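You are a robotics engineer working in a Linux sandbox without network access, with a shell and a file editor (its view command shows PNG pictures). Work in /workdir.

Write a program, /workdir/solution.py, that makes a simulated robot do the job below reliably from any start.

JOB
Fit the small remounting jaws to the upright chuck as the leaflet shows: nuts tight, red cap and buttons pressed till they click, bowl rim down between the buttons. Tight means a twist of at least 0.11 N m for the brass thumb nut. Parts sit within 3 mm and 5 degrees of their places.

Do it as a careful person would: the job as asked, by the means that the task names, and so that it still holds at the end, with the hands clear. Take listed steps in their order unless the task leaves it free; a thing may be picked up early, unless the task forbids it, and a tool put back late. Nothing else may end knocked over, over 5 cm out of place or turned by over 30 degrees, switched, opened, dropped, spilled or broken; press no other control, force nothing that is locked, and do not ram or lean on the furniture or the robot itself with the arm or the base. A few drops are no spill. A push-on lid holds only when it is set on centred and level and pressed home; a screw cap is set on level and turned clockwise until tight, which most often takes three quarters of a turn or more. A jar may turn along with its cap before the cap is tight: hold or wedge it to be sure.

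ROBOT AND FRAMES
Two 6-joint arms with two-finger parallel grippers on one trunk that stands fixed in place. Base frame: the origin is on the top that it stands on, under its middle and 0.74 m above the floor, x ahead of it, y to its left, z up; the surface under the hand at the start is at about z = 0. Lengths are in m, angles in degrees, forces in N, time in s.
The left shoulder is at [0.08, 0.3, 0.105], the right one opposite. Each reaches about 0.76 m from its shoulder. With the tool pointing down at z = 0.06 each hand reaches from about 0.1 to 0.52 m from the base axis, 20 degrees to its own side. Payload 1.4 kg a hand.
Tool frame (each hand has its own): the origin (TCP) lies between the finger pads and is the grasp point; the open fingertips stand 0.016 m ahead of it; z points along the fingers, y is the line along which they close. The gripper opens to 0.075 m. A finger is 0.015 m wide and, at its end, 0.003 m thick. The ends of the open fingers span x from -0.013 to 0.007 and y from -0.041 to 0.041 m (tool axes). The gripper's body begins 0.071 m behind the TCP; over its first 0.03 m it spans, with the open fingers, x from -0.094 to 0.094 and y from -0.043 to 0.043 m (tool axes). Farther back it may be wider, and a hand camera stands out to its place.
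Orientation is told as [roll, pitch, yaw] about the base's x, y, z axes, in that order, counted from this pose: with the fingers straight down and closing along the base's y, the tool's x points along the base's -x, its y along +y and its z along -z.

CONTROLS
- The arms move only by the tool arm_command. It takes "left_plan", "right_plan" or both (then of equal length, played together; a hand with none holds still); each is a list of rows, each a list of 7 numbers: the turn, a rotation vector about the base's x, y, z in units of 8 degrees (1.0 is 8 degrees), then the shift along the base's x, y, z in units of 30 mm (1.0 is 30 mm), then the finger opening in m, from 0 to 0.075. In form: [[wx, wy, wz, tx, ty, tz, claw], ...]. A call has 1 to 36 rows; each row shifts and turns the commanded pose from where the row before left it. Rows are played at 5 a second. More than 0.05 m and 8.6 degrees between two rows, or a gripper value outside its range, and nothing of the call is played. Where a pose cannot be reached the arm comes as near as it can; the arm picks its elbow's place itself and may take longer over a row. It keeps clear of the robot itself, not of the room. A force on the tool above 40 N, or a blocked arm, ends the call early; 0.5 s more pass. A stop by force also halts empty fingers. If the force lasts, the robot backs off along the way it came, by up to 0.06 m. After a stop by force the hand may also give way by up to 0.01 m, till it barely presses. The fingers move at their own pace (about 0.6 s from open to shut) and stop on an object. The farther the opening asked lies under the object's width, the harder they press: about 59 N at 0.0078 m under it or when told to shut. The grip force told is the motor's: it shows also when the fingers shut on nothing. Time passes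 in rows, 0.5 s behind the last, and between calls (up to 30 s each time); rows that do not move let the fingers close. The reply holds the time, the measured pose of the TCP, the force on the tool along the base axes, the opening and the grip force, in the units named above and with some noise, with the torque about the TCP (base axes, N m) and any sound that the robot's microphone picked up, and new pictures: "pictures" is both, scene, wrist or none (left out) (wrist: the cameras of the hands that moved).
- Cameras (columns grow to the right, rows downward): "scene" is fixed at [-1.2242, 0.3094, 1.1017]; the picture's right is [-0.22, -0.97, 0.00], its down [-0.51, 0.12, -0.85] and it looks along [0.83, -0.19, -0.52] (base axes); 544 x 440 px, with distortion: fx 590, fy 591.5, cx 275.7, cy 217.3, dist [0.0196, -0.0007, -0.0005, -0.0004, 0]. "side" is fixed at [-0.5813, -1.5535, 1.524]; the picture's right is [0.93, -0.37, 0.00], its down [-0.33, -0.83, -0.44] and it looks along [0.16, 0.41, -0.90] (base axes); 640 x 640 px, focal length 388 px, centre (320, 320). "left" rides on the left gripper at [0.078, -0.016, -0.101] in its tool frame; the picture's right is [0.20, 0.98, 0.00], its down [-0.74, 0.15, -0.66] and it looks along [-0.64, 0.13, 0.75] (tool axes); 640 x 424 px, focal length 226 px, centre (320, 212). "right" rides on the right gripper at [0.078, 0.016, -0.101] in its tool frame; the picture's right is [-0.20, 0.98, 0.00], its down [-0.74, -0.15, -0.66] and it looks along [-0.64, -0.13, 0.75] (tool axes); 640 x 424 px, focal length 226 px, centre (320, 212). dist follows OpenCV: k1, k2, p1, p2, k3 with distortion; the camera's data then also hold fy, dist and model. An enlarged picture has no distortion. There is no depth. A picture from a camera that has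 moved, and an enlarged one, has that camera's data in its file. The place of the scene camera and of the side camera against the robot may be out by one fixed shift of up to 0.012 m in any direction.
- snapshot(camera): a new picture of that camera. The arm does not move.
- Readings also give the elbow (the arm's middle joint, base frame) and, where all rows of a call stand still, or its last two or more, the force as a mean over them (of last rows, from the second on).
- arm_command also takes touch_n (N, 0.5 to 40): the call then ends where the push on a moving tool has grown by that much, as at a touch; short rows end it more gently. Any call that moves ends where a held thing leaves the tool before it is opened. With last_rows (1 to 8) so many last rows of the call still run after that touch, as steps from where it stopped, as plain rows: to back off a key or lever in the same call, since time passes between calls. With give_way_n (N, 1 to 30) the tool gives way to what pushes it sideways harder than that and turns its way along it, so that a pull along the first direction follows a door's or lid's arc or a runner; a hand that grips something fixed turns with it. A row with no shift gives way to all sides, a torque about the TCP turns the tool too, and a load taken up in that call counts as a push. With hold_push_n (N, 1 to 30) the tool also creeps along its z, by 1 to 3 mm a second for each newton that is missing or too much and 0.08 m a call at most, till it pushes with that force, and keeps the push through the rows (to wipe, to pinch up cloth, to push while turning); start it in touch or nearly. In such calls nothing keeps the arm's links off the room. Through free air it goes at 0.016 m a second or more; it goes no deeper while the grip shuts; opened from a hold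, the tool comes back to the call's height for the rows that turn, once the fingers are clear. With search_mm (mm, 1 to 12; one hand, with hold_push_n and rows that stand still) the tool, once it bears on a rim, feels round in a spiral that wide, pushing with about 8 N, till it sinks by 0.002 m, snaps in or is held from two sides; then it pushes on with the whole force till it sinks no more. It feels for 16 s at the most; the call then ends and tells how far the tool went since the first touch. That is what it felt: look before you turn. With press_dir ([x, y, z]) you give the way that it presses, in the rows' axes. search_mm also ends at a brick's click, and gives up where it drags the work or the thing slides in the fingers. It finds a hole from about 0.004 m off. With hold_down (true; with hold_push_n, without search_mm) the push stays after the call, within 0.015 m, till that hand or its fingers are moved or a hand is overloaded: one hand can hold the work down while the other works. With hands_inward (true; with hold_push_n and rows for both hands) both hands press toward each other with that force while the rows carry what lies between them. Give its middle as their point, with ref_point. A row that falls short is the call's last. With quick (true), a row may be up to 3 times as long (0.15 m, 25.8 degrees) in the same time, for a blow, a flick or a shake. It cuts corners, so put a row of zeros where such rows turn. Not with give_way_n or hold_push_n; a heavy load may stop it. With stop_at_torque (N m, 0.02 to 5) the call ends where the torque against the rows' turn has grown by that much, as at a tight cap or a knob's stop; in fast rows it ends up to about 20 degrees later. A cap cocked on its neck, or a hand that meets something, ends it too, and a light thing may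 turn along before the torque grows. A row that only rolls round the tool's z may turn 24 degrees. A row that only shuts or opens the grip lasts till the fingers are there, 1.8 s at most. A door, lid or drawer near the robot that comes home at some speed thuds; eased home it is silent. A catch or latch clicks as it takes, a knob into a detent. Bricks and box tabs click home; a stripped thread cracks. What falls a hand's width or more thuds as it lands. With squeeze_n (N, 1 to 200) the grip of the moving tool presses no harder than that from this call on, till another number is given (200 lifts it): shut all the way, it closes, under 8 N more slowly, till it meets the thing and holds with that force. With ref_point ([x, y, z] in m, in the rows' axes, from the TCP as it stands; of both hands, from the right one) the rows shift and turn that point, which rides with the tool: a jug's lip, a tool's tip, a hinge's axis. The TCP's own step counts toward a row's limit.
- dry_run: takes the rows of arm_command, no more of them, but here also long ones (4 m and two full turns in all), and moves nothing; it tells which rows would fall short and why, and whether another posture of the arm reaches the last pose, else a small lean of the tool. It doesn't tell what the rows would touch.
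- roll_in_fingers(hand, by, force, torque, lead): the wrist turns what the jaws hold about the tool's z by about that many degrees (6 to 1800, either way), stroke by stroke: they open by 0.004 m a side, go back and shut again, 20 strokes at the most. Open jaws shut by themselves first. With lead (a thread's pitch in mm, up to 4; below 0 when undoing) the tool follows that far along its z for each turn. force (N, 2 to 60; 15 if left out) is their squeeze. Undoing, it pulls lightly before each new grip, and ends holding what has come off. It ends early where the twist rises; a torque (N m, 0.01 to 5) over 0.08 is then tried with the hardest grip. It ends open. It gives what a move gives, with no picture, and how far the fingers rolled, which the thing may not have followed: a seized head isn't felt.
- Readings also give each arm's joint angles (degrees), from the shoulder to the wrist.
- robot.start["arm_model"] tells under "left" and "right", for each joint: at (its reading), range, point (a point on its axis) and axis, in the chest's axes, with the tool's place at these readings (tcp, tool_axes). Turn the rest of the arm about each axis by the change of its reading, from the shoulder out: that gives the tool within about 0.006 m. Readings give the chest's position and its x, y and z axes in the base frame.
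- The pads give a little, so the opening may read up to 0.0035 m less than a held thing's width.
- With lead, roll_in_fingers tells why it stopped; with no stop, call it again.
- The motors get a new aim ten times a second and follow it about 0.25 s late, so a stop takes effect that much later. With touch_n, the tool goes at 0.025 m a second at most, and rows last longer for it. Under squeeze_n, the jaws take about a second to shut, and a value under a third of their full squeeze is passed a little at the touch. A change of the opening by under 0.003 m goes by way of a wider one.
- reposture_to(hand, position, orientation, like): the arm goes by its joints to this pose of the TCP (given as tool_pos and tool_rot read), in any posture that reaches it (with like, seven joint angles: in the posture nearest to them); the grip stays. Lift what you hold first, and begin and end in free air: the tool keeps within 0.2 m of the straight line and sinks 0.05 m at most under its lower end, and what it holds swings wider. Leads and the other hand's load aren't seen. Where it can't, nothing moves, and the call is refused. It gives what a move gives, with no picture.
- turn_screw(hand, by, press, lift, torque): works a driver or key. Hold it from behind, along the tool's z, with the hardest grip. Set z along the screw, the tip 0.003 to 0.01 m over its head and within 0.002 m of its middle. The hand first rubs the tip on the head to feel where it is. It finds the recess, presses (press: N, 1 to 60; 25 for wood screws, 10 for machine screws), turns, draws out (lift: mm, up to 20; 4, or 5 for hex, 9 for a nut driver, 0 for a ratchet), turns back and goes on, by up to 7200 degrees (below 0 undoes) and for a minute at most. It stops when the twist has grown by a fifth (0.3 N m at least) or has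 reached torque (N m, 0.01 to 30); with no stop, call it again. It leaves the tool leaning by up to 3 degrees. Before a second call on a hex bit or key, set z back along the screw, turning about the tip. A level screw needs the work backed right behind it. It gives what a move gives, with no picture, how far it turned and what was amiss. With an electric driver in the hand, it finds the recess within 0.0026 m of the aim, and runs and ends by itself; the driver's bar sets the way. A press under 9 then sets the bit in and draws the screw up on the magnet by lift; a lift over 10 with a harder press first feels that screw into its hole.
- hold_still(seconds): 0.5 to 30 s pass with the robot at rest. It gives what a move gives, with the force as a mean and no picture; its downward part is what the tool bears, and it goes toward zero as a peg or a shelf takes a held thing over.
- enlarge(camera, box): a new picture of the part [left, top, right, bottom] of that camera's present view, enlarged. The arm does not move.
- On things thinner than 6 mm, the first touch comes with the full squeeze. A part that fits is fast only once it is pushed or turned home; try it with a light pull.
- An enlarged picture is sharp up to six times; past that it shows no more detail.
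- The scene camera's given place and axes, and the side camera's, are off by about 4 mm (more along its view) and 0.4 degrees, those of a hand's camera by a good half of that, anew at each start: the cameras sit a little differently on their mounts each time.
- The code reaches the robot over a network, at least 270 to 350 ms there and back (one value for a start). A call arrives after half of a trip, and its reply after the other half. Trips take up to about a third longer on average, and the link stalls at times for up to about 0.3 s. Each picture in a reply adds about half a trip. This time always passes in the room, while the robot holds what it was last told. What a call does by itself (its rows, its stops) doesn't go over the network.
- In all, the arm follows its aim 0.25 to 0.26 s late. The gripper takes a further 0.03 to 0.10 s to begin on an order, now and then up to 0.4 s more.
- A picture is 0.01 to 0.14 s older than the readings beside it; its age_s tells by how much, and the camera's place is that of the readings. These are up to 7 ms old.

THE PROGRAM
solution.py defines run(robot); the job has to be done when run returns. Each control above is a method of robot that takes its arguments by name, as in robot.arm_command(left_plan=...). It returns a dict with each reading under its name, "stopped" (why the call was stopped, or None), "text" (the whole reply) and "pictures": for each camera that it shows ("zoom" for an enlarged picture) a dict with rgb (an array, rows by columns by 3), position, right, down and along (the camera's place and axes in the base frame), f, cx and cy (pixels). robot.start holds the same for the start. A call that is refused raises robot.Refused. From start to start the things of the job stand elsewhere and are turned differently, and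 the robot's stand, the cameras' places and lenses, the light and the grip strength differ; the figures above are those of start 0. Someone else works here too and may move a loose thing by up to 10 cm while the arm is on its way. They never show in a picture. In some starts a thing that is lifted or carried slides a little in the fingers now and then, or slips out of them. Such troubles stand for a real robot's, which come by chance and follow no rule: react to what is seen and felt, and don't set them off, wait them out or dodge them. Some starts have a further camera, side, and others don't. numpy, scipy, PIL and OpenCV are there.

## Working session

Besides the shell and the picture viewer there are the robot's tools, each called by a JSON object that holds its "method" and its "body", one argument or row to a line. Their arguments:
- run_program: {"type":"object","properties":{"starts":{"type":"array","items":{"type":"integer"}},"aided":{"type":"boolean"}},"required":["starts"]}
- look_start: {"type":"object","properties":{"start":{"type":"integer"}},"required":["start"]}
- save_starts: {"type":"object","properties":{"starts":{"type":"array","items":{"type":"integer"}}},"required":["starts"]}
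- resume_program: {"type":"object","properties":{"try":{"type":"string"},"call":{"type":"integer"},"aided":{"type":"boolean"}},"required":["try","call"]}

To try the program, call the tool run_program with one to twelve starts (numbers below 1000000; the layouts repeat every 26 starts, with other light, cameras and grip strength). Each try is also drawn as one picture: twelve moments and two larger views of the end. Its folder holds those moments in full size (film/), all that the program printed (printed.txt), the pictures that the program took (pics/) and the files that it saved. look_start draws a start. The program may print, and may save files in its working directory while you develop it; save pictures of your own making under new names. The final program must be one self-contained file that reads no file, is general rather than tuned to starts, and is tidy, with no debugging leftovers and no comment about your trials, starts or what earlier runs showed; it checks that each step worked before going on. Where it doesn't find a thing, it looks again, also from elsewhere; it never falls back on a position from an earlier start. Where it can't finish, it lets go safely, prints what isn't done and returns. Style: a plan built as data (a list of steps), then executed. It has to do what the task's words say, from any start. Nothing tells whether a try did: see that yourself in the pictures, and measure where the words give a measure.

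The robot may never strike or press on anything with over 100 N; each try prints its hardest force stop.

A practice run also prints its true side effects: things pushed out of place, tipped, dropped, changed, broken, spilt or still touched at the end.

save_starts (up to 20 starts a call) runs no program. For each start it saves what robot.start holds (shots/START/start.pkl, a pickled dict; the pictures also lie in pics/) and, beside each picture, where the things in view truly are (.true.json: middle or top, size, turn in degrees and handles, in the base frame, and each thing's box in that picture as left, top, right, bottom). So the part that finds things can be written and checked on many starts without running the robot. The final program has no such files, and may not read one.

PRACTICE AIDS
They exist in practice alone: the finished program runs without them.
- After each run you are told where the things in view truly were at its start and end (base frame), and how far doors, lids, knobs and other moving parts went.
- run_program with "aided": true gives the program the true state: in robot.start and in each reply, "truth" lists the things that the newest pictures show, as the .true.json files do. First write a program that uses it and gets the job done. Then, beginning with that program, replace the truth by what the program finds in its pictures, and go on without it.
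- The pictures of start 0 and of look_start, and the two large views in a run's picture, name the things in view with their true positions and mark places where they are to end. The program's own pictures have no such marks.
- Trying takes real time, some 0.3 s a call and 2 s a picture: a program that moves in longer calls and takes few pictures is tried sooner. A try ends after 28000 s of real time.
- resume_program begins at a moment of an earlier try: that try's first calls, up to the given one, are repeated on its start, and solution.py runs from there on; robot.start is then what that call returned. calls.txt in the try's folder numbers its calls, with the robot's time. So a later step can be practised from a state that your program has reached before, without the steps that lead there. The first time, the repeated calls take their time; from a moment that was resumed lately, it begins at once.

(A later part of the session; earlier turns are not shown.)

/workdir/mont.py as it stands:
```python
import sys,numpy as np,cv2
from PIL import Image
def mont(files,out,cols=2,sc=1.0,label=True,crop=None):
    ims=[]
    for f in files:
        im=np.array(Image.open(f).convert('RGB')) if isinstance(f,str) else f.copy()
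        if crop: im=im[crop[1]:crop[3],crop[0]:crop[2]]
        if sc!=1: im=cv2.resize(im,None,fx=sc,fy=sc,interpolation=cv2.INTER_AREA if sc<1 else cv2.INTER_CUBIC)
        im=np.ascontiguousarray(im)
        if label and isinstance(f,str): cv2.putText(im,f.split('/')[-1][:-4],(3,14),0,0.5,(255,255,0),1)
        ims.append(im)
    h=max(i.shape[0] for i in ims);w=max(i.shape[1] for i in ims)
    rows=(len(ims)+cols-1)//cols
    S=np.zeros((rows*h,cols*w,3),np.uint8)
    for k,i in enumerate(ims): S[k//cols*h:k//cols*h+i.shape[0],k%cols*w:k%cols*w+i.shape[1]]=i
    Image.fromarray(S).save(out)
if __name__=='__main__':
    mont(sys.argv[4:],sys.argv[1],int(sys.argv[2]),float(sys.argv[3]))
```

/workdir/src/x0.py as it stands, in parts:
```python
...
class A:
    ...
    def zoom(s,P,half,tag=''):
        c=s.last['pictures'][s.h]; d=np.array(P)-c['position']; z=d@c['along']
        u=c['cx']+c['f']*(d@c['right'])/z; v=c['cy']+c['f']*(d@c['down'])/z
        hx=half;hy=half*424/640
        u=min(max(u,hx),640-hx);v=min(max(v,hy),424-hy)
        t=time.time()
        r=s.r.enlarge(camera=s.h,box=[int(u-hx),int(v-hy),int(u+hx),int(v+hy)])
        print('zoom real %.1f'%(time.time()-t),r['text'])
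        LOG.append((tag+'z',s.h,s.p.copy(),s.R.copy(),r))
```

View /workdir/v/a.png

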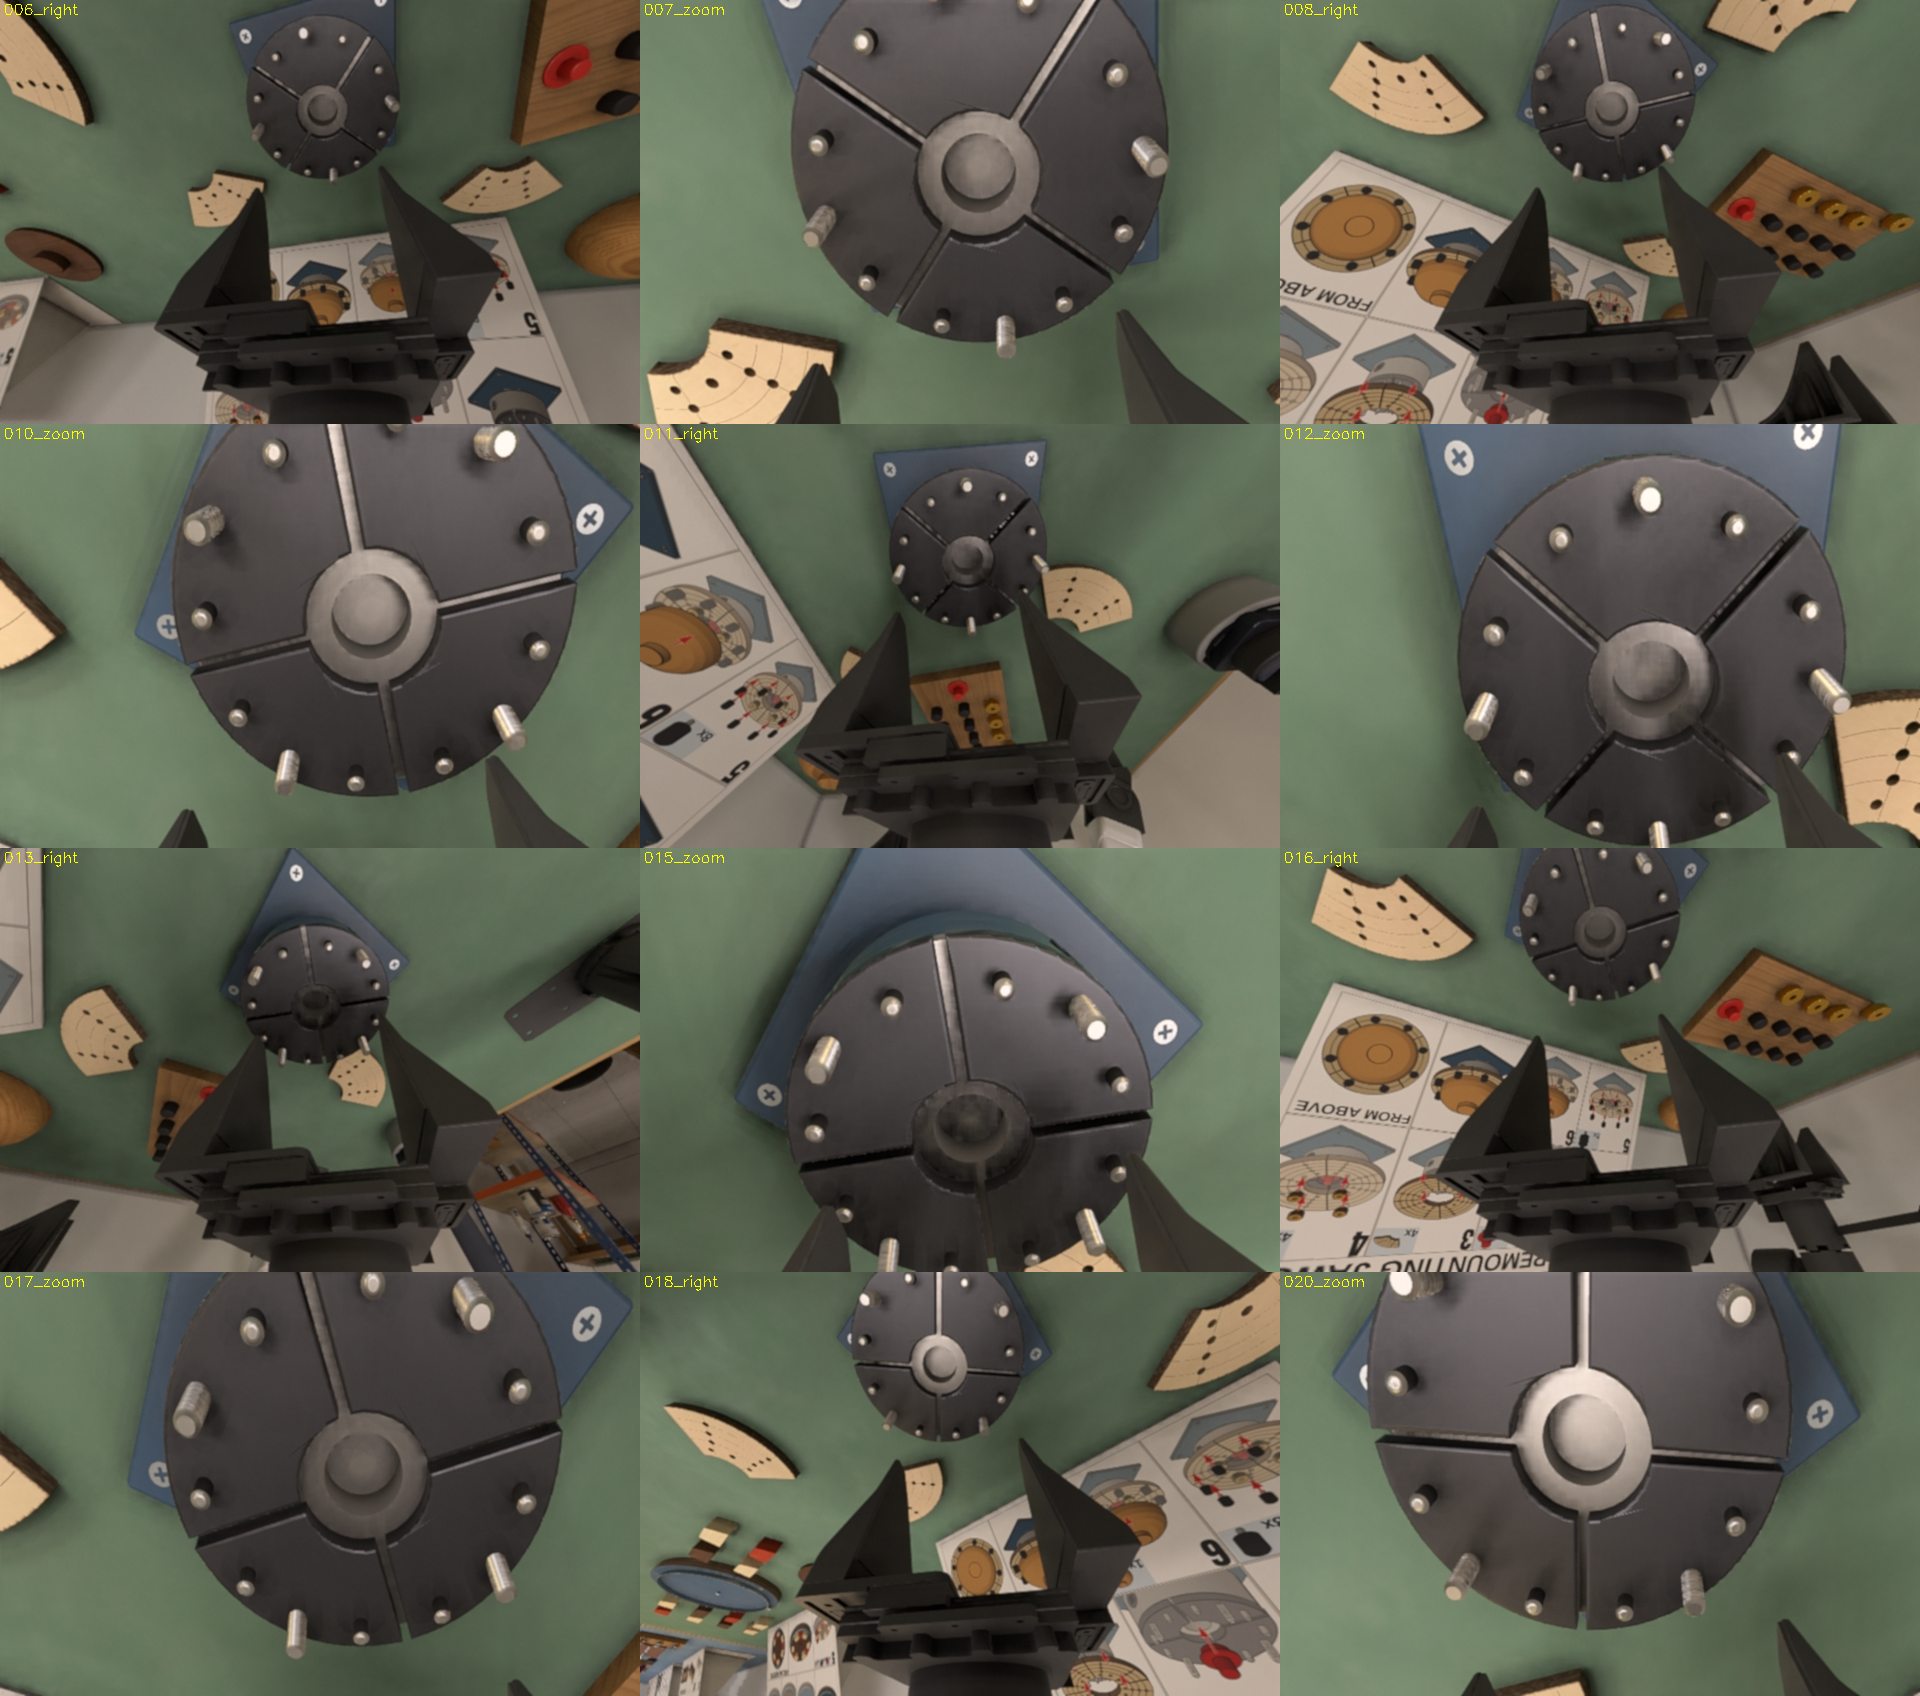

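```bash
cd /workdir; d=runs/005_start3/pics; python3 mont.py v/a.png 3 1 $d/026_right.png $d/027_zoom.png $d/028_right.png $d/030_zoom.png $d/032_zoom.png $d/035_zoom.png
```

```text
(no output)
```

View /workdir/v/a.png

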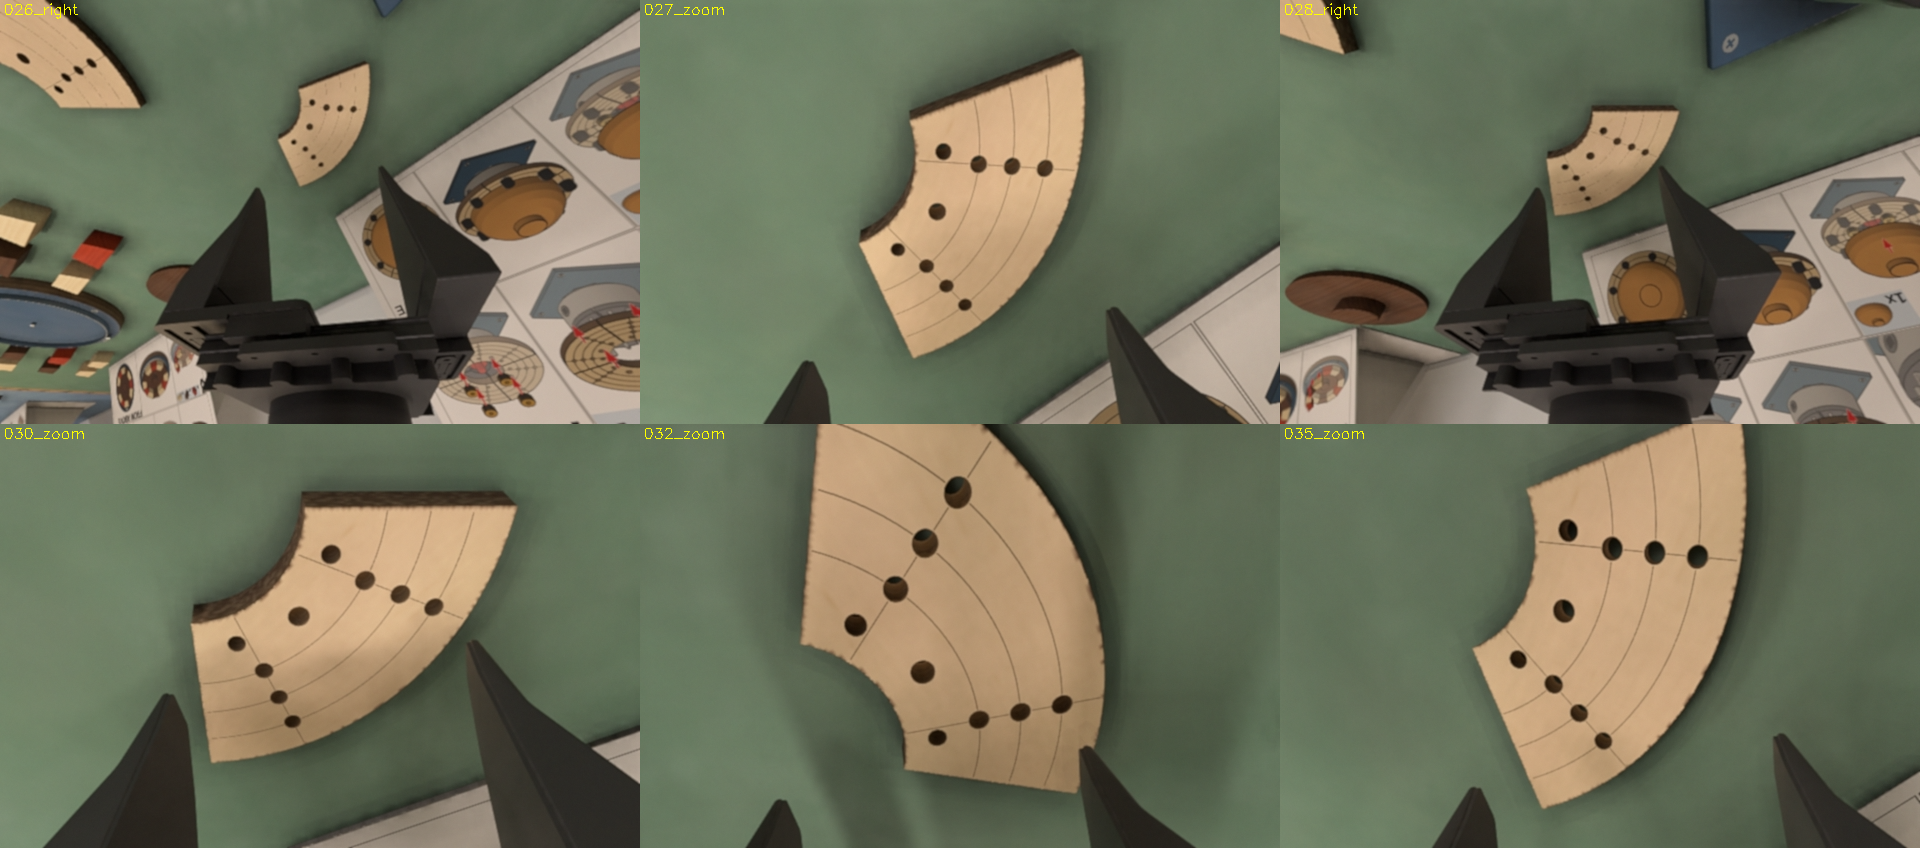

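```bash
cd /workdir; cat > dev.py <<'E'
import json,numpy as np,cv2,glob,pickle
from PIL import Image
from scipy.spatial.transform import Rotation as Rot
from scipy.optimize import least_squares
from scipy import ndimage as ndi
np.set_printoptions(precision=4,suppress=True,linewidth=200)
def loadpic(f):
    c=json.load(open(f[:-4]+'.json')); c['rgb']=np.array(Image.open(f).convert('RGB'))
    for k in('position','right','down','along'): c[k]=np.array(c[k])
    return c
def camT(c):
    R=np.array([c['right'],c['down'],c['along']]).T; u,_,vt=np.linalg.svd(R)
    T=np.eye(4);T[:3,:3]=u@vt;T[:3,3]=c['position'];return T
def se3(x):
    T=np.eye(4);T[:3,:3]=Rot.from_rotvec(x[:3]).as_matrix();T[:3,3]=x[3:6];return T
def proj(c,T,P):
    q=(np.asarray(P)-T[:3,3])@T[:3,:3]
    return np.stack([c['cx']-.5+c['f']*q[...,0]/q[...,2],c['cy']-.5+c['f']*q[...,1]/q[...,2]],-1)
def back(c,T,uv,z):
    uv=np.asarray(uv,float);d=np.stack([(uv[...,0]+.5-c['cx'])/c['f'],(uv[...,1]+.5-c['cy'])/c['f'],np.ones(uv.shape[:-1])],-1)@T[:3,:3].T
    return T[:3,3]+d*((z-T[2,3])/d[...,2])[...,None]
def edges(img,uv,n,rng,sign,step=0.5):
    s=np.arange(-rng,rng+1e-6,step)
    pts=uv[:,None]+n[:,None]*s[None,:,None]
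    v=ndi.map_coordinates(img,[pts[...,1],pts[...,0]],order=1,mode='nearest')
    g=ndi.gaussian_filter1d(v,1.5,axis=1,order=1)/step
    g=np.where(np.asarray(sign)[:,None]==0,abs(g),g*np.asarray(sign)[:,None])
    k=np.clip(g.argmax(1),1,len(s)-2);i=np.arange(len(k))
    a,b,c=g[i,k-1],g[i,k],g[i,k+1]
    off=s[k]+step*np.clip(.5*(a-c)/np.minimum(a-2*b+c,-1e-9),-1,1)
    return off,b
E
cat > g1.py <<'E'
from dev import *
d='runs/005_start3/pics/'
# corners: inner+,outer+,outer-,inner-  (approx clicks)
V={'027_zoom':[(271,119),(442,57),(274,358),(221,243)],'030_zoom':[(303,83),(516,82),(212,338),(192,201)]}
V['035_zoom']=None;V['032_zoom']=None
H={'027_zoom':[(297,211),(303,151),(257,249),(405,168),(324,304)],'030_zoom':[(298,192),(331,130),(236,220),(433,183),(292,297)],
'032_zoom':[(282,248),(215,201),(297,313),(317,68),(421,280)],'035_zoom':[(283,187),(288,106),(238,235),(417,133),(323,317)]}
names='rs rp ap r1 r2 r3 ds dp db ri ro gap'.split()
s0=np.array([.044,.042,.48,.056,.068,.080,.0066,.0055,.006,.032,.092,.001])
def holes(s):
    a=np.radians(22.5)
    c=[(s[0],0),(s[1]*np.cos(s[2]),s[1]*np.sin(s[2])),(s[1]*np.cos(s[2]),-s[1]*np.sin(s[2]))]+[(r*np.cos(a),g*r*np.sin(a)) for r in s[5:2:-1] for g in(1,-1)]
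    return np.array(c),np.array([s[6],s[7],s[7]]+[s[8]]*6)/2
def model(s):
    P=[];N=[]
    c,r=holes(s);t=np.linspace(0,2*np.pi,16,endpoint=False);u=np.stack([np.cos(t),np.sin(t)],1)
    for ci,ri in zip(c,r): P.append(ci+ri*u);N.append(u)
    t=np.radians(np.linspace(-41,41,40));u=np.stack([np.cos(t),np.sin(t)],1)
    P+= [u*s[9],u*s[10]];N+=[u,-u]
    for g in(1,-1):
        e=np.array([1,g])/2**.5;n=np.array([1,-g])/2**.5
        P.append(np.linspace(.036,.088,30)[:,None]*e+n*s[11]);N.append(np.tile(n,(30,1)))
    P=np.vstack(P);N=np.vstack(N);return np.c_[P,0*P[:,0]],np.c_[N,0*N[:,0]]
cs=[];Ts=[]
for k in H:
    c=loadpic(d+k+'.png');cs.append(c)
    K=np.array([[c['f'],0,c['cx']-.5],[0,c['f'],c['cy']-.5],[0,0,1]])
    ok,rv,tv=cv2.solvePnP(np.c_[holes(s0)[0][:5],np.zeros(5)],np.array(H[k],float),K,None,flags=cv2.SOLVEPNP_IPPE)
    Ts.append(np.linalg.inv(se3(np.r_[rv.ravel(),tv.ravel()])))
s=s0.copy()
for rng in(12,8,5,3,3):
    obs=[]
    P,N=model(s)
    for c,T in zip(cs,Ts):
        uv=proj(c,T,P);t=proj(c,T,P+1e-4*np.cross([0,0,1],N))-uv;n=np.stack([t[:,1],-t[:,0]],1);n/=np.linalg.norm(n,axis=1)[:,None]
        n*=np.sign(((proj(c,T,P+1e-4*N)-uv)*n).sum(1))[:,None]
        off,g=edges(c['rgb'][...,0].astype(float),uv,n,rng,np.ones(len(uv)))
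        ok=(g>4)&(uv[:,0]>3)&(uv[:,1]>3)&(uv[:,0]<636)&(uv[:,1]<420)
        obs.append((uv+n*off[:,None],n,ok))
    def res(x):
        s=x[:12];P,_=model(s);r=[]
        for i,(c,T,(o,n,ok)) in enumerate(zip(cs,Ts,obs)):
            r.append((((proj(c,T@se3(x[12+6*i:18+6*i]),P)-o)*n).sum(1))[ok])
        return np.r_[np.concatenate(r),(s[5]-.080)*1e6]
    o=least_squares(res,np.r_[s,np.zeros(6*len(cs))],loss='soft_l1',f_scale=.3,x_scale=1e-3)
    s=o.x[:12];Ts=[T@se3(o.x[12+6*i:18+6*i]) for i,T in enumerate(Ts)]
    print(np.median(abs(o.fun)),dict(zip(names,np.round(s*1000,2).tolist())))
print(np.degrees(s[2]),holes(s)[0][1])
for c,T in zip(cs,Ts):
    Tr=camT(c);O=Tr@np.linalg.inv(T)
    print('cam h',T[2,3]+.012,Tr[2,3],'obj',O[:3,3],Rot.from_matrix(O[:3,:3]).as_euler('xyz',degrees=True), 'centre',O[:3,:3]@[.058,0,0]+O[:3,3])
E
python3 g1.py
```

```text
0.1738624509110227 {'rs': 45.96, 'rp': 43.5, 'ap': 472.09, 'r1': 56.0, 'r2': 68.0, 'r3': 80.0, 'ds': 6.29, 'dp': 5.27, 'db': 5.67, 'ri': 33.99, 'ro': 91.92, 'gap': 0.67}
0.1464317891522614 {'rs': 45.97, 'rp': 43.47, 'ap': 471.98, 'r1': 55.98, 'r2': 67.98, 'r3': 80.0, 'ds': 6.37, 'dp': 5.33, 'db': 5.76, 'ri': 33.99, 'ro': 91.93, 'gap': 0.64}
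0.14479928262944194 {'rs': 45.97, 'rp': 43.47, 'ap': 472.01, 'r1': 55.97, 'r2': 67.98, 'r3': 80.0, 'ds': 6.38, 'dp': 5.33, 'db': 5.76, 'ri': 33.98, 'ro': 91.94, 'gap': 0.64}
0.14503545627831504 {'rs': 45.97, 'rp': 43.47, 'ap': 472.01, 'r1': 55.97, 'r2': 67.98, 'r3': 80.0, 'ds': 6.38, 'dp': 5.33, 'db': 5.76, 'ri': 33.98, 'ro': 91.94, 'gap': 0.64}
0.14503367915925777 {'rs': 45.97, 'rp': 43.47, 'ap': 472.01, 'r1': 55.97, 'r2': 67.98, 'r3': 80.0, 'ds': 6.38, 'dp': 5.33, 'db': 5.76, 'ri': 33.98, 'ro': 91.94, 'gap': 0.64}
27.044279112112196 [0.0387 0.0198]
cam h 0.21487927706091742 0.2092 obj [ 0.346  -0.2844  0.0078] [-0.9434 -2.4151 21.8725] centre [ 0.3997 -0.2628  0.0103]
cam h 0.1604677125251378 0.1536 obj [ 0.3436 -0.2822  0.0069] [-0.6615 -2.3097 22.2008] centre [ 0.3973 -0.2603  0.0092]
cam h 0.1504867928187665 0.1492 obj [ 0.3405 -0.2859  0.0092] [-1.1481 -2.2822 21.7572] centre [ 0.3943 -0.2644  0.0115]
cam h 0.18820741390739162 0.1811 obj [ 0.3394 -0.2834  0.0027] [-0.5461 -2.1812 22.1092] centre [ 0.3931 -0.2616  0.0049]
```

```bash
cd /workdir
cat > g2.py <<'E'
from dev import *
from mont import mont
d='runs/005_start3/pics/'
# stud tops, in ccw order seen from above (picture is a normal view => ccw in picture)
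S={'007_zoom':[(174,237),(367,349),(516,164),None],'010_zoom':[(197,106),(285,361),(515,315),(505,19)],'012_zoom':[(194,304),None,(561,281),(370,74)],
'015_zoom':[(179,223),None,(455,397),(456,181)],'017_zoom':[(187,150),(296,379),(505,320),(481,44)],'020_zoom':[(120,8),(177,318),(415,334),(461,37)]}
Pn={'007_zoom':[(177,146),(225,283),(301,326),(425,304),(483,234),(476,75),None,(221,42)],
'010_zoom':[(274,28),(200,194),(237,294),(355,360),(444,342),(538,226),(538,108),None],
'012_zoom':[(213,210),(242,353),(314,404),(443,395),None,(531,186),(457,102),(280,115)],
'015_zoom':[(250,157),(174,286),None,None,(479,326),(482,237),(364,140),None],
'017_zoom':[(253,59),(200,227),(245,316),(361,366),(442,344),(526,232),(520,119),(373,11)],
'020_zoom':[(114,111),(138,232),(253,336),(344,341),(455,255),(477,139),None,None]}
Pn['020_zoom']=[None,(114,111),(138,232),(253,336),(344,341),(455,255),(477,139),None]
def pts(s):
    a=np.radians(np.arange(4)*90);b=np.radians(np.array([-27,27,63,117,153,207,243,297]))
    return np.r_[np.c_[.046*np.cos(a),.046*np.sin(a),s[0]+0*a],np.c_[.0435*np.cos(b),.0435*np.sin(b),s[1]+0*b]]
cs=[];Ts=[];O=[]
s=np.array([.022,.009,.052,.018,.0015,.010,-.005,.0025,.0015])
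for k in S:
    c=loadpic(d+k+'.png');cs.append(c);o=S[k]+Pn[k];i=[j for j,x in enumerate(o) if x];uv=np.array([o[j] for j in i],float)
    K=np.array([[c['f'],0,c['cx']-.5],[0,c['f'],c['cy']-.5],[0,0,1]])
    ok,rv,tv=cv2.solvePnP(pts(s)[i],uv,K,None,flags=cv2.SOLVEPNP_SQPNP)
    Ts.append(np.linalg.inv(se3(np.r_[rv.ravel(),tv.ravel()])));O.append((i,uv))
    print(k,abs(proj(c,Ts[-1],pts(s)[i])-uv).max())
def model(s):
    P=[];Tn=[]
    def arc(c,r,t): P.append(c+r*np.c_[np.cos(t),np.sin(t),0*t]);Tn.append(np.c_[-np.sin(t),np.cos(t),0*t])
    for q in range(4):
        arc(np.zeros(3),s[2],np.radians(q*90+np.linspace(-41,41,20)))
        arc(np.zeros(3),s[3],np.radians(q*90+np.linspace(-35,35,10)))
        a=np.radians(45+90*q);e=np.array([np.cos(a),np.sin(a),0]);n=np.array([-e[1],e[0],0])
        for g in(1,-1): P.append(np.linspace(.021,.049,12)[:,None]*e+g*n*s[4]);Tn.append(np.tile(e,(12,1)))
    arc(np.array([0,0,s[6]]),s[5],np.linspace(0,2*np.pi,30,endpoint=False))
    return np.vstack(P),np.vstack(Tn)
n0=len(s)
for rng in(0,10,6,4,2,2):
    obs=[];P,N=model(s)
    for c,T in zip(cs,Ts):
        uv=proj(c,T,P);t=proj(c,T,P+1e-4*N)-uv;n=np.stack([t[:,1],-t[:,0]],1);n/=np.linalg.norm(n,axis=1)[:,None]
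        off,g=edges(c['rgb'][...,1].astype(float),uv,n,max(rng,2),np.zeros(len(uv)))
        ok=(g>2)&(uv[:,0]>3)&(uv[:,1]>3)&(uv[:,0]<636)&(uv[:,1]<420)&(rng>0)
        obs.append((uv+n*off[:,None],n,ok))
    def res(x):
        s_=x[:n0];P,_=model(s_);r=[]
        for i,(c,T,(o,n,ok)) in enumerate(zip(cs,Ts,obs)):
            Tc=T@se3(x[n0+6*i:n0+6+6*i])
            r.append((((proj(c,Tc,P)-o)*n).sum(1))[ok]);r.append((proj(c,Tc,pts(s_)[O[i][0]])-O[i][1]).ravel())
        return np.r_[np.concatenate(r),(s_-s)*100]
    o=least_squares(res,np.r_[s,np.zeros(6*len(cs))],loss='soft_l1',f_scale=.7,x_scale=1e-3)
    s=o.x[:n0];Ts=[T@se3(o.x[n0+6*i:n0+6+6*i]) for i,T in enumerate(Ts)]
    print(np.median(abs(o.fun)),np.round(s*1000,2))
ims=[]
for c,T in zip(cs,Ts):
    Tr=camT(c);Ob=Tr@np.linalg.inv(T)
    print('cam h',T[2,3],Tr[2,3],'obj',Ob[:3,3],Rot.from_matrix(Ob[:3,:3]).as_euler('xyz',degrees=True))
    im=c['rgb'].copy()
    for u in proj(c,T,np.r_[model(s)[0],pts(s)]): cv2.circle(im,tuple(int(round(x)) for x in u),1,(255,0,0),-1)
    ims.append(im)
mont(ims,'v/a.png',3)
pickle.dump((cs,Ts),open('v/chuckT.pkl','wb'))
E
python3 g2.py
```

```text
007_zoom 5.284950824191242
010_zoom 5.51888708215381
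012_zoom 2.9526901049288767
015_zoom 104.348077138213
017_zoom 4.847640927491284
020_zoom 5.387462182304603
0.33960266869297584 [20.16 10.84 52.   18.    1.5  10.   -5.    2.5   1.5 ]
1.6009912466558873 [18.45  8.95 52.92 17.67  0.76 11.04 -7.4   2.5   1.5 ]
0.955017202210455 [17.43  8.16 52.63 17.86  0.81 11.1  -7.9   2.5   1.5 ]
0.6202170555984319 [16.92  7.82 52.5  17.93  0.97 11.08 -8.06  2.5   1.5 ]
0.44548438490819214 [16.77  7.72 52.51 17.95  1.04 11.09 -8.12  2.5   1.5 ]
0.4592608246383762 [16.74  7.67 52.51 17.95  1.08 11.08 -8.12  2.5   1.5 ]
cam h 0.16569541988666664 0.2337 obj [ 0.2988 -0.1035  0.0689] [  1.5081   2.001  -88.4176]
cam h 0.1561210427370471 0.2223 obj [ 0.2983 -0.1012  0.0679] [  1.2655   1.8676 -88.6377]
cam h 0.14950712501629418 0.2178 obj [ 0.2963 -0.0975  0.0694] [ 1.1689 -1.5572  1.1317]
cam h 0.11917667983175606 0.2179 obj [ 0.3045 -0.1056  0.0607] [ -8.1595 -25.2245   7.8594]
cam h 0.15923718087301392 0.2272 obj [ 0.3025 -0.1004  0.071 ] [  1.7845   1.5539 -89.6514]
cam h 0.1524383684990774 0.2227 obj [ 0.2987 -0.106   0.0693] [  -1.7967    0.6364 -179.6978]
```

View /workdir/v/a.png

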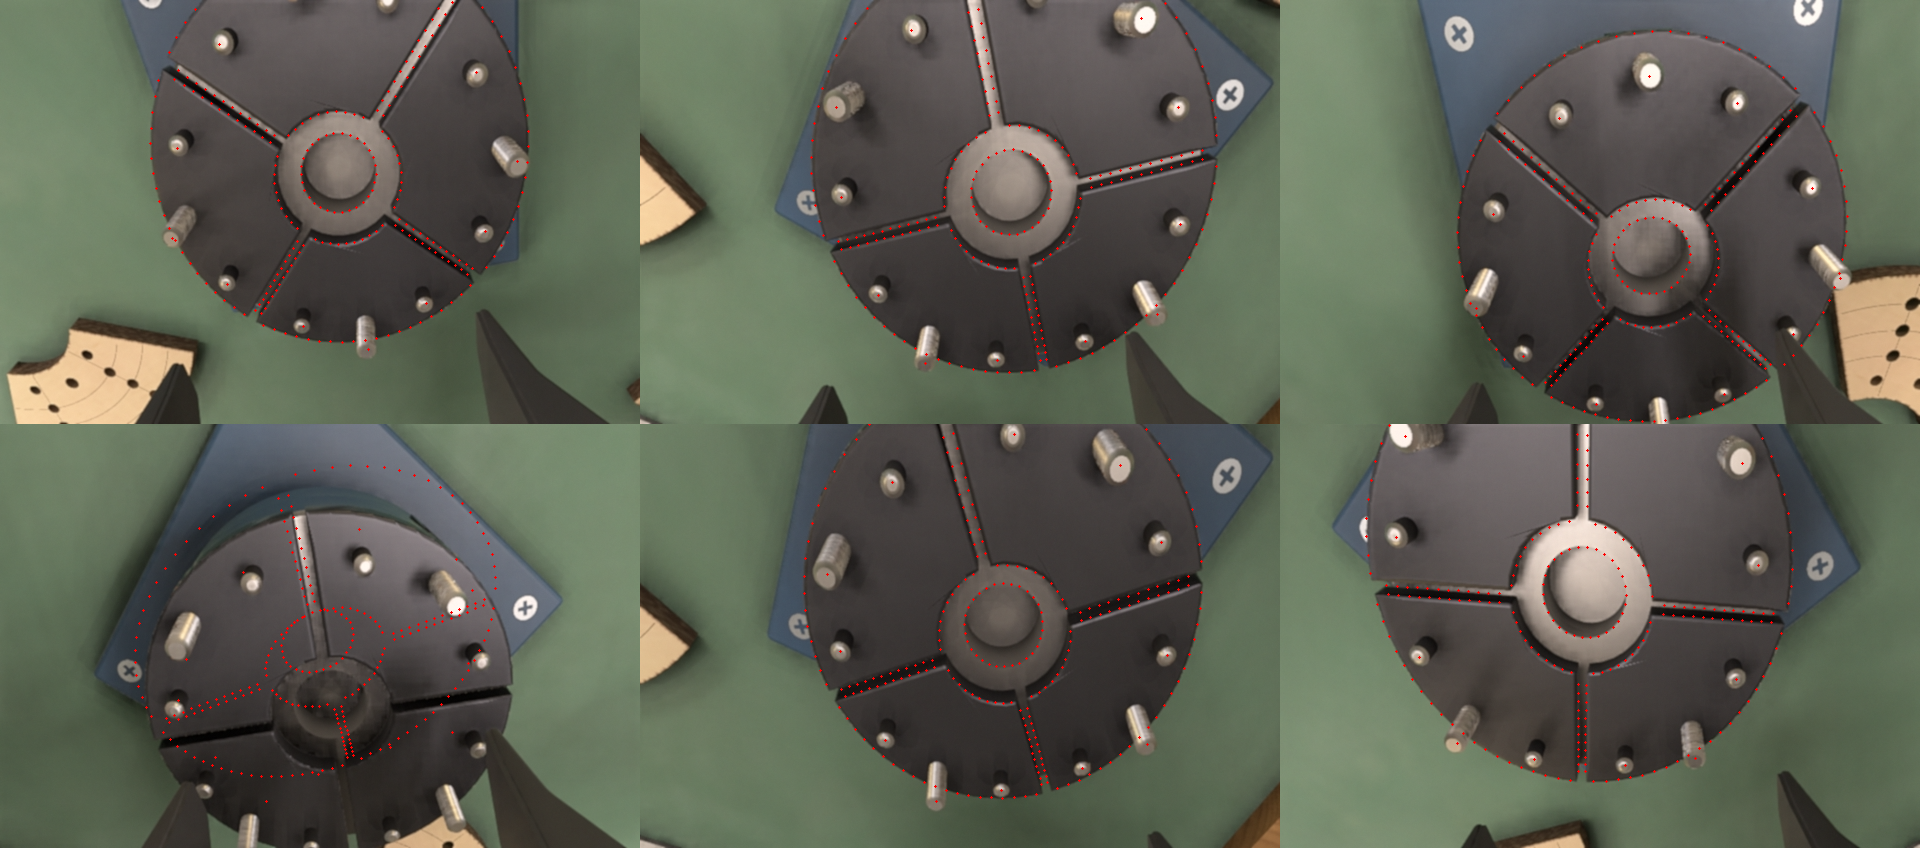

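```bash
cd /workdir
cat > k1.py <<'E'
from dev import *
R0=np.diag([-1.,1,-1])
def rpy(a): return Rot.from_euler('xyz',a,degrees=True).as_matrix()@R0
def poe(m,q):
    T=np.eye(4)
    for i in range(7):
        if i==2: continue
        a=np.array(m['axis'][i]);a/=np.linalg.norm(a);p=np.array(m['point'][i]);E=np.eye(4);E[:3,:3]=Rot.from_rotvec(a*np.radians(q[i]-m['at'][i])).as_matrix();E[:3,3]=p-E[:3,:3]@p;T=T@E
    M=np.eye(4);M[:3,:3]=np.array(m['tool_axes']).T;M[:3,3]=m['tcp'];return T@M,T
L=pickle.load(open('runs/005_start3/log.pkl','rb'));st=pickle.load(open('shots/3/start.pkl','rb'));m=st['arm_model']['right']
for l in L[:30:3]:
    r=l[4]
    if 'right_tool_pos' not in r: continue
    T,_=poe(m,r['right_joint angles']);print((T[:3,3]+[0,0,.105]-r['right_tool_pos'])*1000,Rot.from_matrix(T[:3,:3]@rpy(r['right_tool_rot']).T).as_rotvec(degrees=True))
    c=r['pictures'].get('right')
    if c is not None:
        Tt=np.eye(4);Tt[:3,:3]=rpy(r['right_tool_rot']);Tt[:3,3]=r['right_tool_pos'];X=np.linalg.inv(Tt)@camT(c);print('   cam',X[:3,3],X[:3,2],X[:3,0])
# canonical: at q=(0,0,0,90,90,90,0)
for s in (0,3,16,7):
  st=pickle.load(open(f'shots/{s}/start.pkl','rb'))
  for h in('left','right'):
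    m=st['arm_model'][h];q0=[0,0,0,90,90,90,0];T=np.eye(4);out=[]
    for i in range(7):
        if i==2: continue
        a=np.array(m['axis'][i]);a/=np.linalg.norm(a);p=np.array(m['point'][i]);out.append((T[:3,:3]@p+T[:3,3]).round(4).tolist()+(T[:3,:3]@a).round(3).tolist())
        E=np.eye(4);E[:3,:3]=Rot.from_rotvec(a*np.radians(q0[i]-m['at'][i])).as_matrix();E[:3,3]=p-E[:3,:3]@p;T=T@E
    M,_=poe(m,q0)
    if s in(0,16): print(s,h,out,M[:3,3],M[:3,:3].ravel())
    Tt=np.eye(4);Tt[:3,:3]=rpy(st[h+'_tool_rot']);Tt[:3,3]=st[h+'_tool_pos'];X=np.linalg.inv(Tt)@camT(st['pictures'][h]);print('   cam',X[:3,3],X[:3,2],X[:3,0])
E
python3 k1.py
```

```text
[0.1059 0.1219 0.0996] [-0.0354 -0.0454 -0.0088]
[0.2059 0.0219 0.0996] [-0.0354 -0.0454 -0.0088]
[-0.0028 -0.1429  0.0527] [-0.0532 -0.0796 -0.0089]
   cam [ 0.0788  0.0169 -0.1005] [-0.6422 -0.1349  0.7546] [-0.203   0.9792  0.0023]
[ 0.0941 -0.0353  0.447 ] [ 0.0267 -0.0242 -0.0237]
   cam [ 0.0785  0.0169 -0.1007] [-0.6417 -0.1335  0.7552] [-0.2024  0.9793  0.0012]
[ 0.0614 -0.1035  0.0996] [0.0109 0.0403 0.0111]
   cam [ 0.0788  0.016  -0.1004] [-0.6435 -0.1337  0.7537] [-0.2024  0.9793  0.0009]
[ 0.0494 -0.1438  0.4979] [-0.0399 -0.0756 -0.0361]
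   cam [ 0.0783  0.0154 -0.1006] [-0.6451 -0.1327  0.7525] [-0.2024  0.9793 -0.0009]
0 left [[0.06, 0.3, -0.0409, 0.0, 0.0, -1.0], [0.08, 0.3, -0.0, -0.0, 1.0, 0.0], [0.08, 0.3, 0.264, -0.0, 1.0, 0.0], [0.325, 0.3, 0.324, -0.0, 1.0, 0.0], [0.3645, 0.3, 0.25, 1.0, 0.0, -0.0], [0.325, 0.3, 0.2147, 0.0, 0.0, 1.0]] [0.281  0.3    0.0837] [-1.     -0.0001 -0.0001 -0.0001  1.     -0.0001  0.0001 -0.0001 -1.    ]
   cam [ 0.0786 -0.0174 -0.0991] [-0.6437  0.1334  0.7536] [0.2039 0.979  0.0009]
0 right [[0.06, -0.3, -0.0409, 0.0, 0.0, 1.0], [0.08, -0.3, -0.0, 0.0, 1.0, 0.0], [0.0799, -0.2999, 0.264, 0.0, 1.0, 0.0], [0.3249, -0.2999, 0.324, 0.0, 1.0, -0.0], [0.3644, -0.3, 0.25, -1.0, 0.0, -0.0], [0.325, -0.3, 0.2148, 0.0, 0.0, -1.0]] [ 0.281  -0.3     0.0837] [-1.      0.      0.0001  0.0001  1.      0.0001 -0.0002  0.0001 -1.    ]
   cam [ 0.0783  0.0152 -0.1003] [-0.6436 -0.1328  0.7538] [-0.2021  0.9794 -0.    ]
   cam [ 0.0793 -0.0158 -0.0993] [-0.6426  0.1318  0.7547] [0.2037 0.979  0.0025]
   cam [ 0.0789  0.0166 -0.1002] [-0.6425 -0.1343  0.7544] [-0.2019  0.9794  0.0023]
16 left [[0.06, 0.3, -0.0409, 0.0, 0.0, -1.0], [0.08, 0.3, -0.0, -0.0, 1.0, 0.0], [0.08, 0.3, 0.264, -0.0, 1.0, -0.0], [0.325, 0.2999, 0.324, -0.0, 1.0, -0.0], [0.3645, 0.3, 0.2501, 1.0, 0.0, 0.0], [0.325, 0.3, 0.2148, -0.0, -0.0, 1.0]] [0.2811 0.3    0.0837] [-1.      0.0001  0.0002  0.0001  1.      0.     -0.0002  0.     -1.    ]
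   cam [ 0.079  -0.0154 -0.0996] [-0.6436  0.1318  0.754 ] [0.2031 0.9792 0.0022]
16 right [[0.06, -0.3, -0.0409, 0.0, 0.0, 1.0], [0.08, -0.3, 0.0, -0.0, 1.0, 0.0], [0.08, -0.2999, 0.264, -0.0, 1.0, 0.0], [0.3249, -0.3, 0.324, -0.0, 1.0, 0.0], [0.3645, -0.3, 0.2501, -1.0, -0.0, -0.0], [0.3249, -0.3, 0.2148, 0.0, -0.0, -1.0]] [ 0.281  -0.3     0.0838] [-1.     -0.0001  0.     -0.0001  1.     -0.0001 -0.     -0.     -1.    ]
   cam [ 0.0785  0.0163 -0.1002] [-0.6437 -0.1327  0.7537] [-0.2018  0.9794  0.0001]
   cam [ 0.0789 -0.0162 -0.0996] [-0.6431  0.1336  0.754 ] [0.2038 0.979  0.0004]
   cam [ 0.0785  0.0157 -0.1005] [-0.6427 -0.1318  0.7547] [-0.2013  0.9795 -0.0004]
```

```bash
cd /workdir; cat > src/x1.py <<'E'
import numpy as np, pickle, time
from scipy.spatial.transform import Rotation as Rot
np.set_printoptions(precision=2,suppress=True,linewidth=200)
R0=np.diag([-1.,1,-1])
def rpy(a): return Rot.from_euler('xyz',a,degrees=True).as_matrix()@R0
def pose(p,R):
    T=np.eye(4);T[:3,:3]=R;T[:3,3]=p;return T
def rot(i,a):
    c,s=np.cos(a),np.sin(a);T=np.eye(4);j,k=(i+1)%3,(i+2)%3;T[j,j]=T[k,k]=c;T[k,j]=s;T[j,k]=-s;return T
def tr(*p):
    T=np.eye(4);T[:3,3]=p;return T
def fk(h,q):
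    y=.3 if h=='left' else -.3
    return tr(.06,y,.105)@rot(2,q[0])@tr(.02,0,0)@rot(1,q[1])@tr(0,0,.264)@rot(1,q[2])@tr(.245,0,.06)@rot(1,q[3])@tr(0,0,-.074)@rot(0,q[4])@rot(2,q[5])@pose([-.044,0,-.1663],R0)
def toq(h,j):
    s=-1 if h=='left' else 1
    return np.radians([s*j[0],j[1],j[3]-90,j[4]-90,-s*(j[5]-90),-s*j[6]])
def ik(h,T):
    y=.3 if h=='left' else -.3
    W=T@np.linalg.inv(pose([-.044,0,-.1663],R0));p=W[:3,3]-[.06,y,.105]
    q1=np.arctan2(p[1],p[0]);M=rot(2,-q1)[:3,:3]@W[:3,:3]
    q5=-np.arcsin(M[1,2]);ph=np.arctan2(M[0,2],M[2,2]);q6=np.arctan2(M[1,0],M[1,1])
    r=np.hypot(p[0],p[1])-.02+.074*np.sin(ph);z=p[2]+.074*np.cos(ph)
    a,b=.264,np.hypot(.245,.06);c=(r*r+z*z-a*a-b*b)/(2*a*b)
    if abs(c)>1: return None
    e=np.arccos(c);q2=np.arctan2(r,z)-np.arctan2(b*np.sin(e),a+b*np.cos(e));q3=e-np.arctan2(.245,.06)
    return np.array([q1,q2,q3,ph-q2-q3,q5,q6])
H=('left','right')
class B:
    def __init__(s,robot):
        s.r=robot;s.last=robot.start;s.cmd={h:s.T(h) for h in H};s.g={h:.075 for h in H}
    def T(s,h): return pose(s.last[h+'_tool_pos'],rpy(s.last[h+'_tool_rot']))
    def q(s,h): return ik(h,s.T(h))
    def play(s,plans,**k):
        a={}
        for h,Ts in plans.items():
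            rows=[]
            for T in Ts:
                c=s.cmd[h];rows.append([float(x) for x in np.r_[Rot.from_matrix(T[:3,:3]@c[:3,:3].T).as_rotvec(degrees=True)/8,(T[:3,3]-c[:3,3])/.03,s.g[h]]]);s.cmd[h]=T
            a[h+'_plan']=rows
        s.last=s.r.arm_command(**a,**k)
        for x in s.last['text'].split('\n'):
            if 'reach' in x or 'stopped' in x: print('!!',x)
        return s.last
    def goq(s,qs,still=1,**k):
        q0={h:ik(h,s.cmd[h]) for h in qs}
        n=1
        for h in qs:
            for n_ in range(n,36):
                Ts=[fk(h,q0[h]+(qs[h]-q0[h])*i/n_) for i in range(n_+1)]
                if all(np.linalg.norm(a[:3,3]-b[:3,3])<.04 and Rot.from_matrix(a[:3,:3]@b[:3,:3].T).magnitude()<np.radians(8.2) for a,b in zip(Ts,Ts[1:])): break
            n=n_
        return s.play({h:[fk(h,q0[h]+(qs[h]-q0[h])*min(1,i/n)) for i in range(1,n+1+still)] for h in qs},**k)
E
cat src/x1.py > solution.py; cat >> solution.py <<'E'
def run(robot):
    b=B(robot);D=[]
    for h in H: print(np.degrees(b.q(h)-toq(h,b.last[h+'_joint angles'])))
    print(robot.dry_run(right_plan=[[0,0,0,-1,0,0,.075]])['text'])
    for h in H:
        b.last=robot.reposture_to(hand=h,position=[.33,.25*(1 if h=='left' else -1),.14],orientation=[0,0,0]);b.cmd[h]=pose([.33,.25*(1 if h=='left' else -1),.14],R0)
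    print(b.last['text'])
    q0={h:ik(h,b.cmd[h]) for h in H}
    def rec(tag):
        D.append((tag,{h:(np.degrees(ik(h,b.cmd[h])-q0[h]),np.degrees(b.q(h)-q0[h]),b.last[h+'_force'],b.last[h+'_moment']) for h in H}))
    rec('0')
    sg=np.array([1,1,-1,1,1,1])
    for a in [-2,-1.6,-1.2,-.8,-.4,0,.4,.8,1.2,1.6,2,1.7,1.4,1.1,.8,.5,.2,-.1,-.4,-.7,-1]:
        b.goq({h:q0[h]+np.radians(a)*sg for h in H},still=0);rec('tri')
    rng=np.random.default_rng(0)
    for amp in ([1.2,-1.05,.9,-.8,.7,-.6,.5,-.4,.3,-.2,0],list(np.repeat([1.2,-1.0,.85,-.7,.6,-.5,.4,-.3,0],2))):
        for k in range(4):
            b.goq({h:q0[h]+np.radians(rng.uniform(-3,3,6)) for h in H},still=0)
            b.goq({h:q0[h] for h in H},still=0);rec('plain')
            b.play({h:[fk(h,q0[h]+np.radians(a)*sg) for a in amp] for h in H});rec('dith')
    b.last=robot.hold_still(seconds=10);rec('still')
    pickle.dump(D,open('log.pkl','wb'))
E
```

```text
(no output)
```

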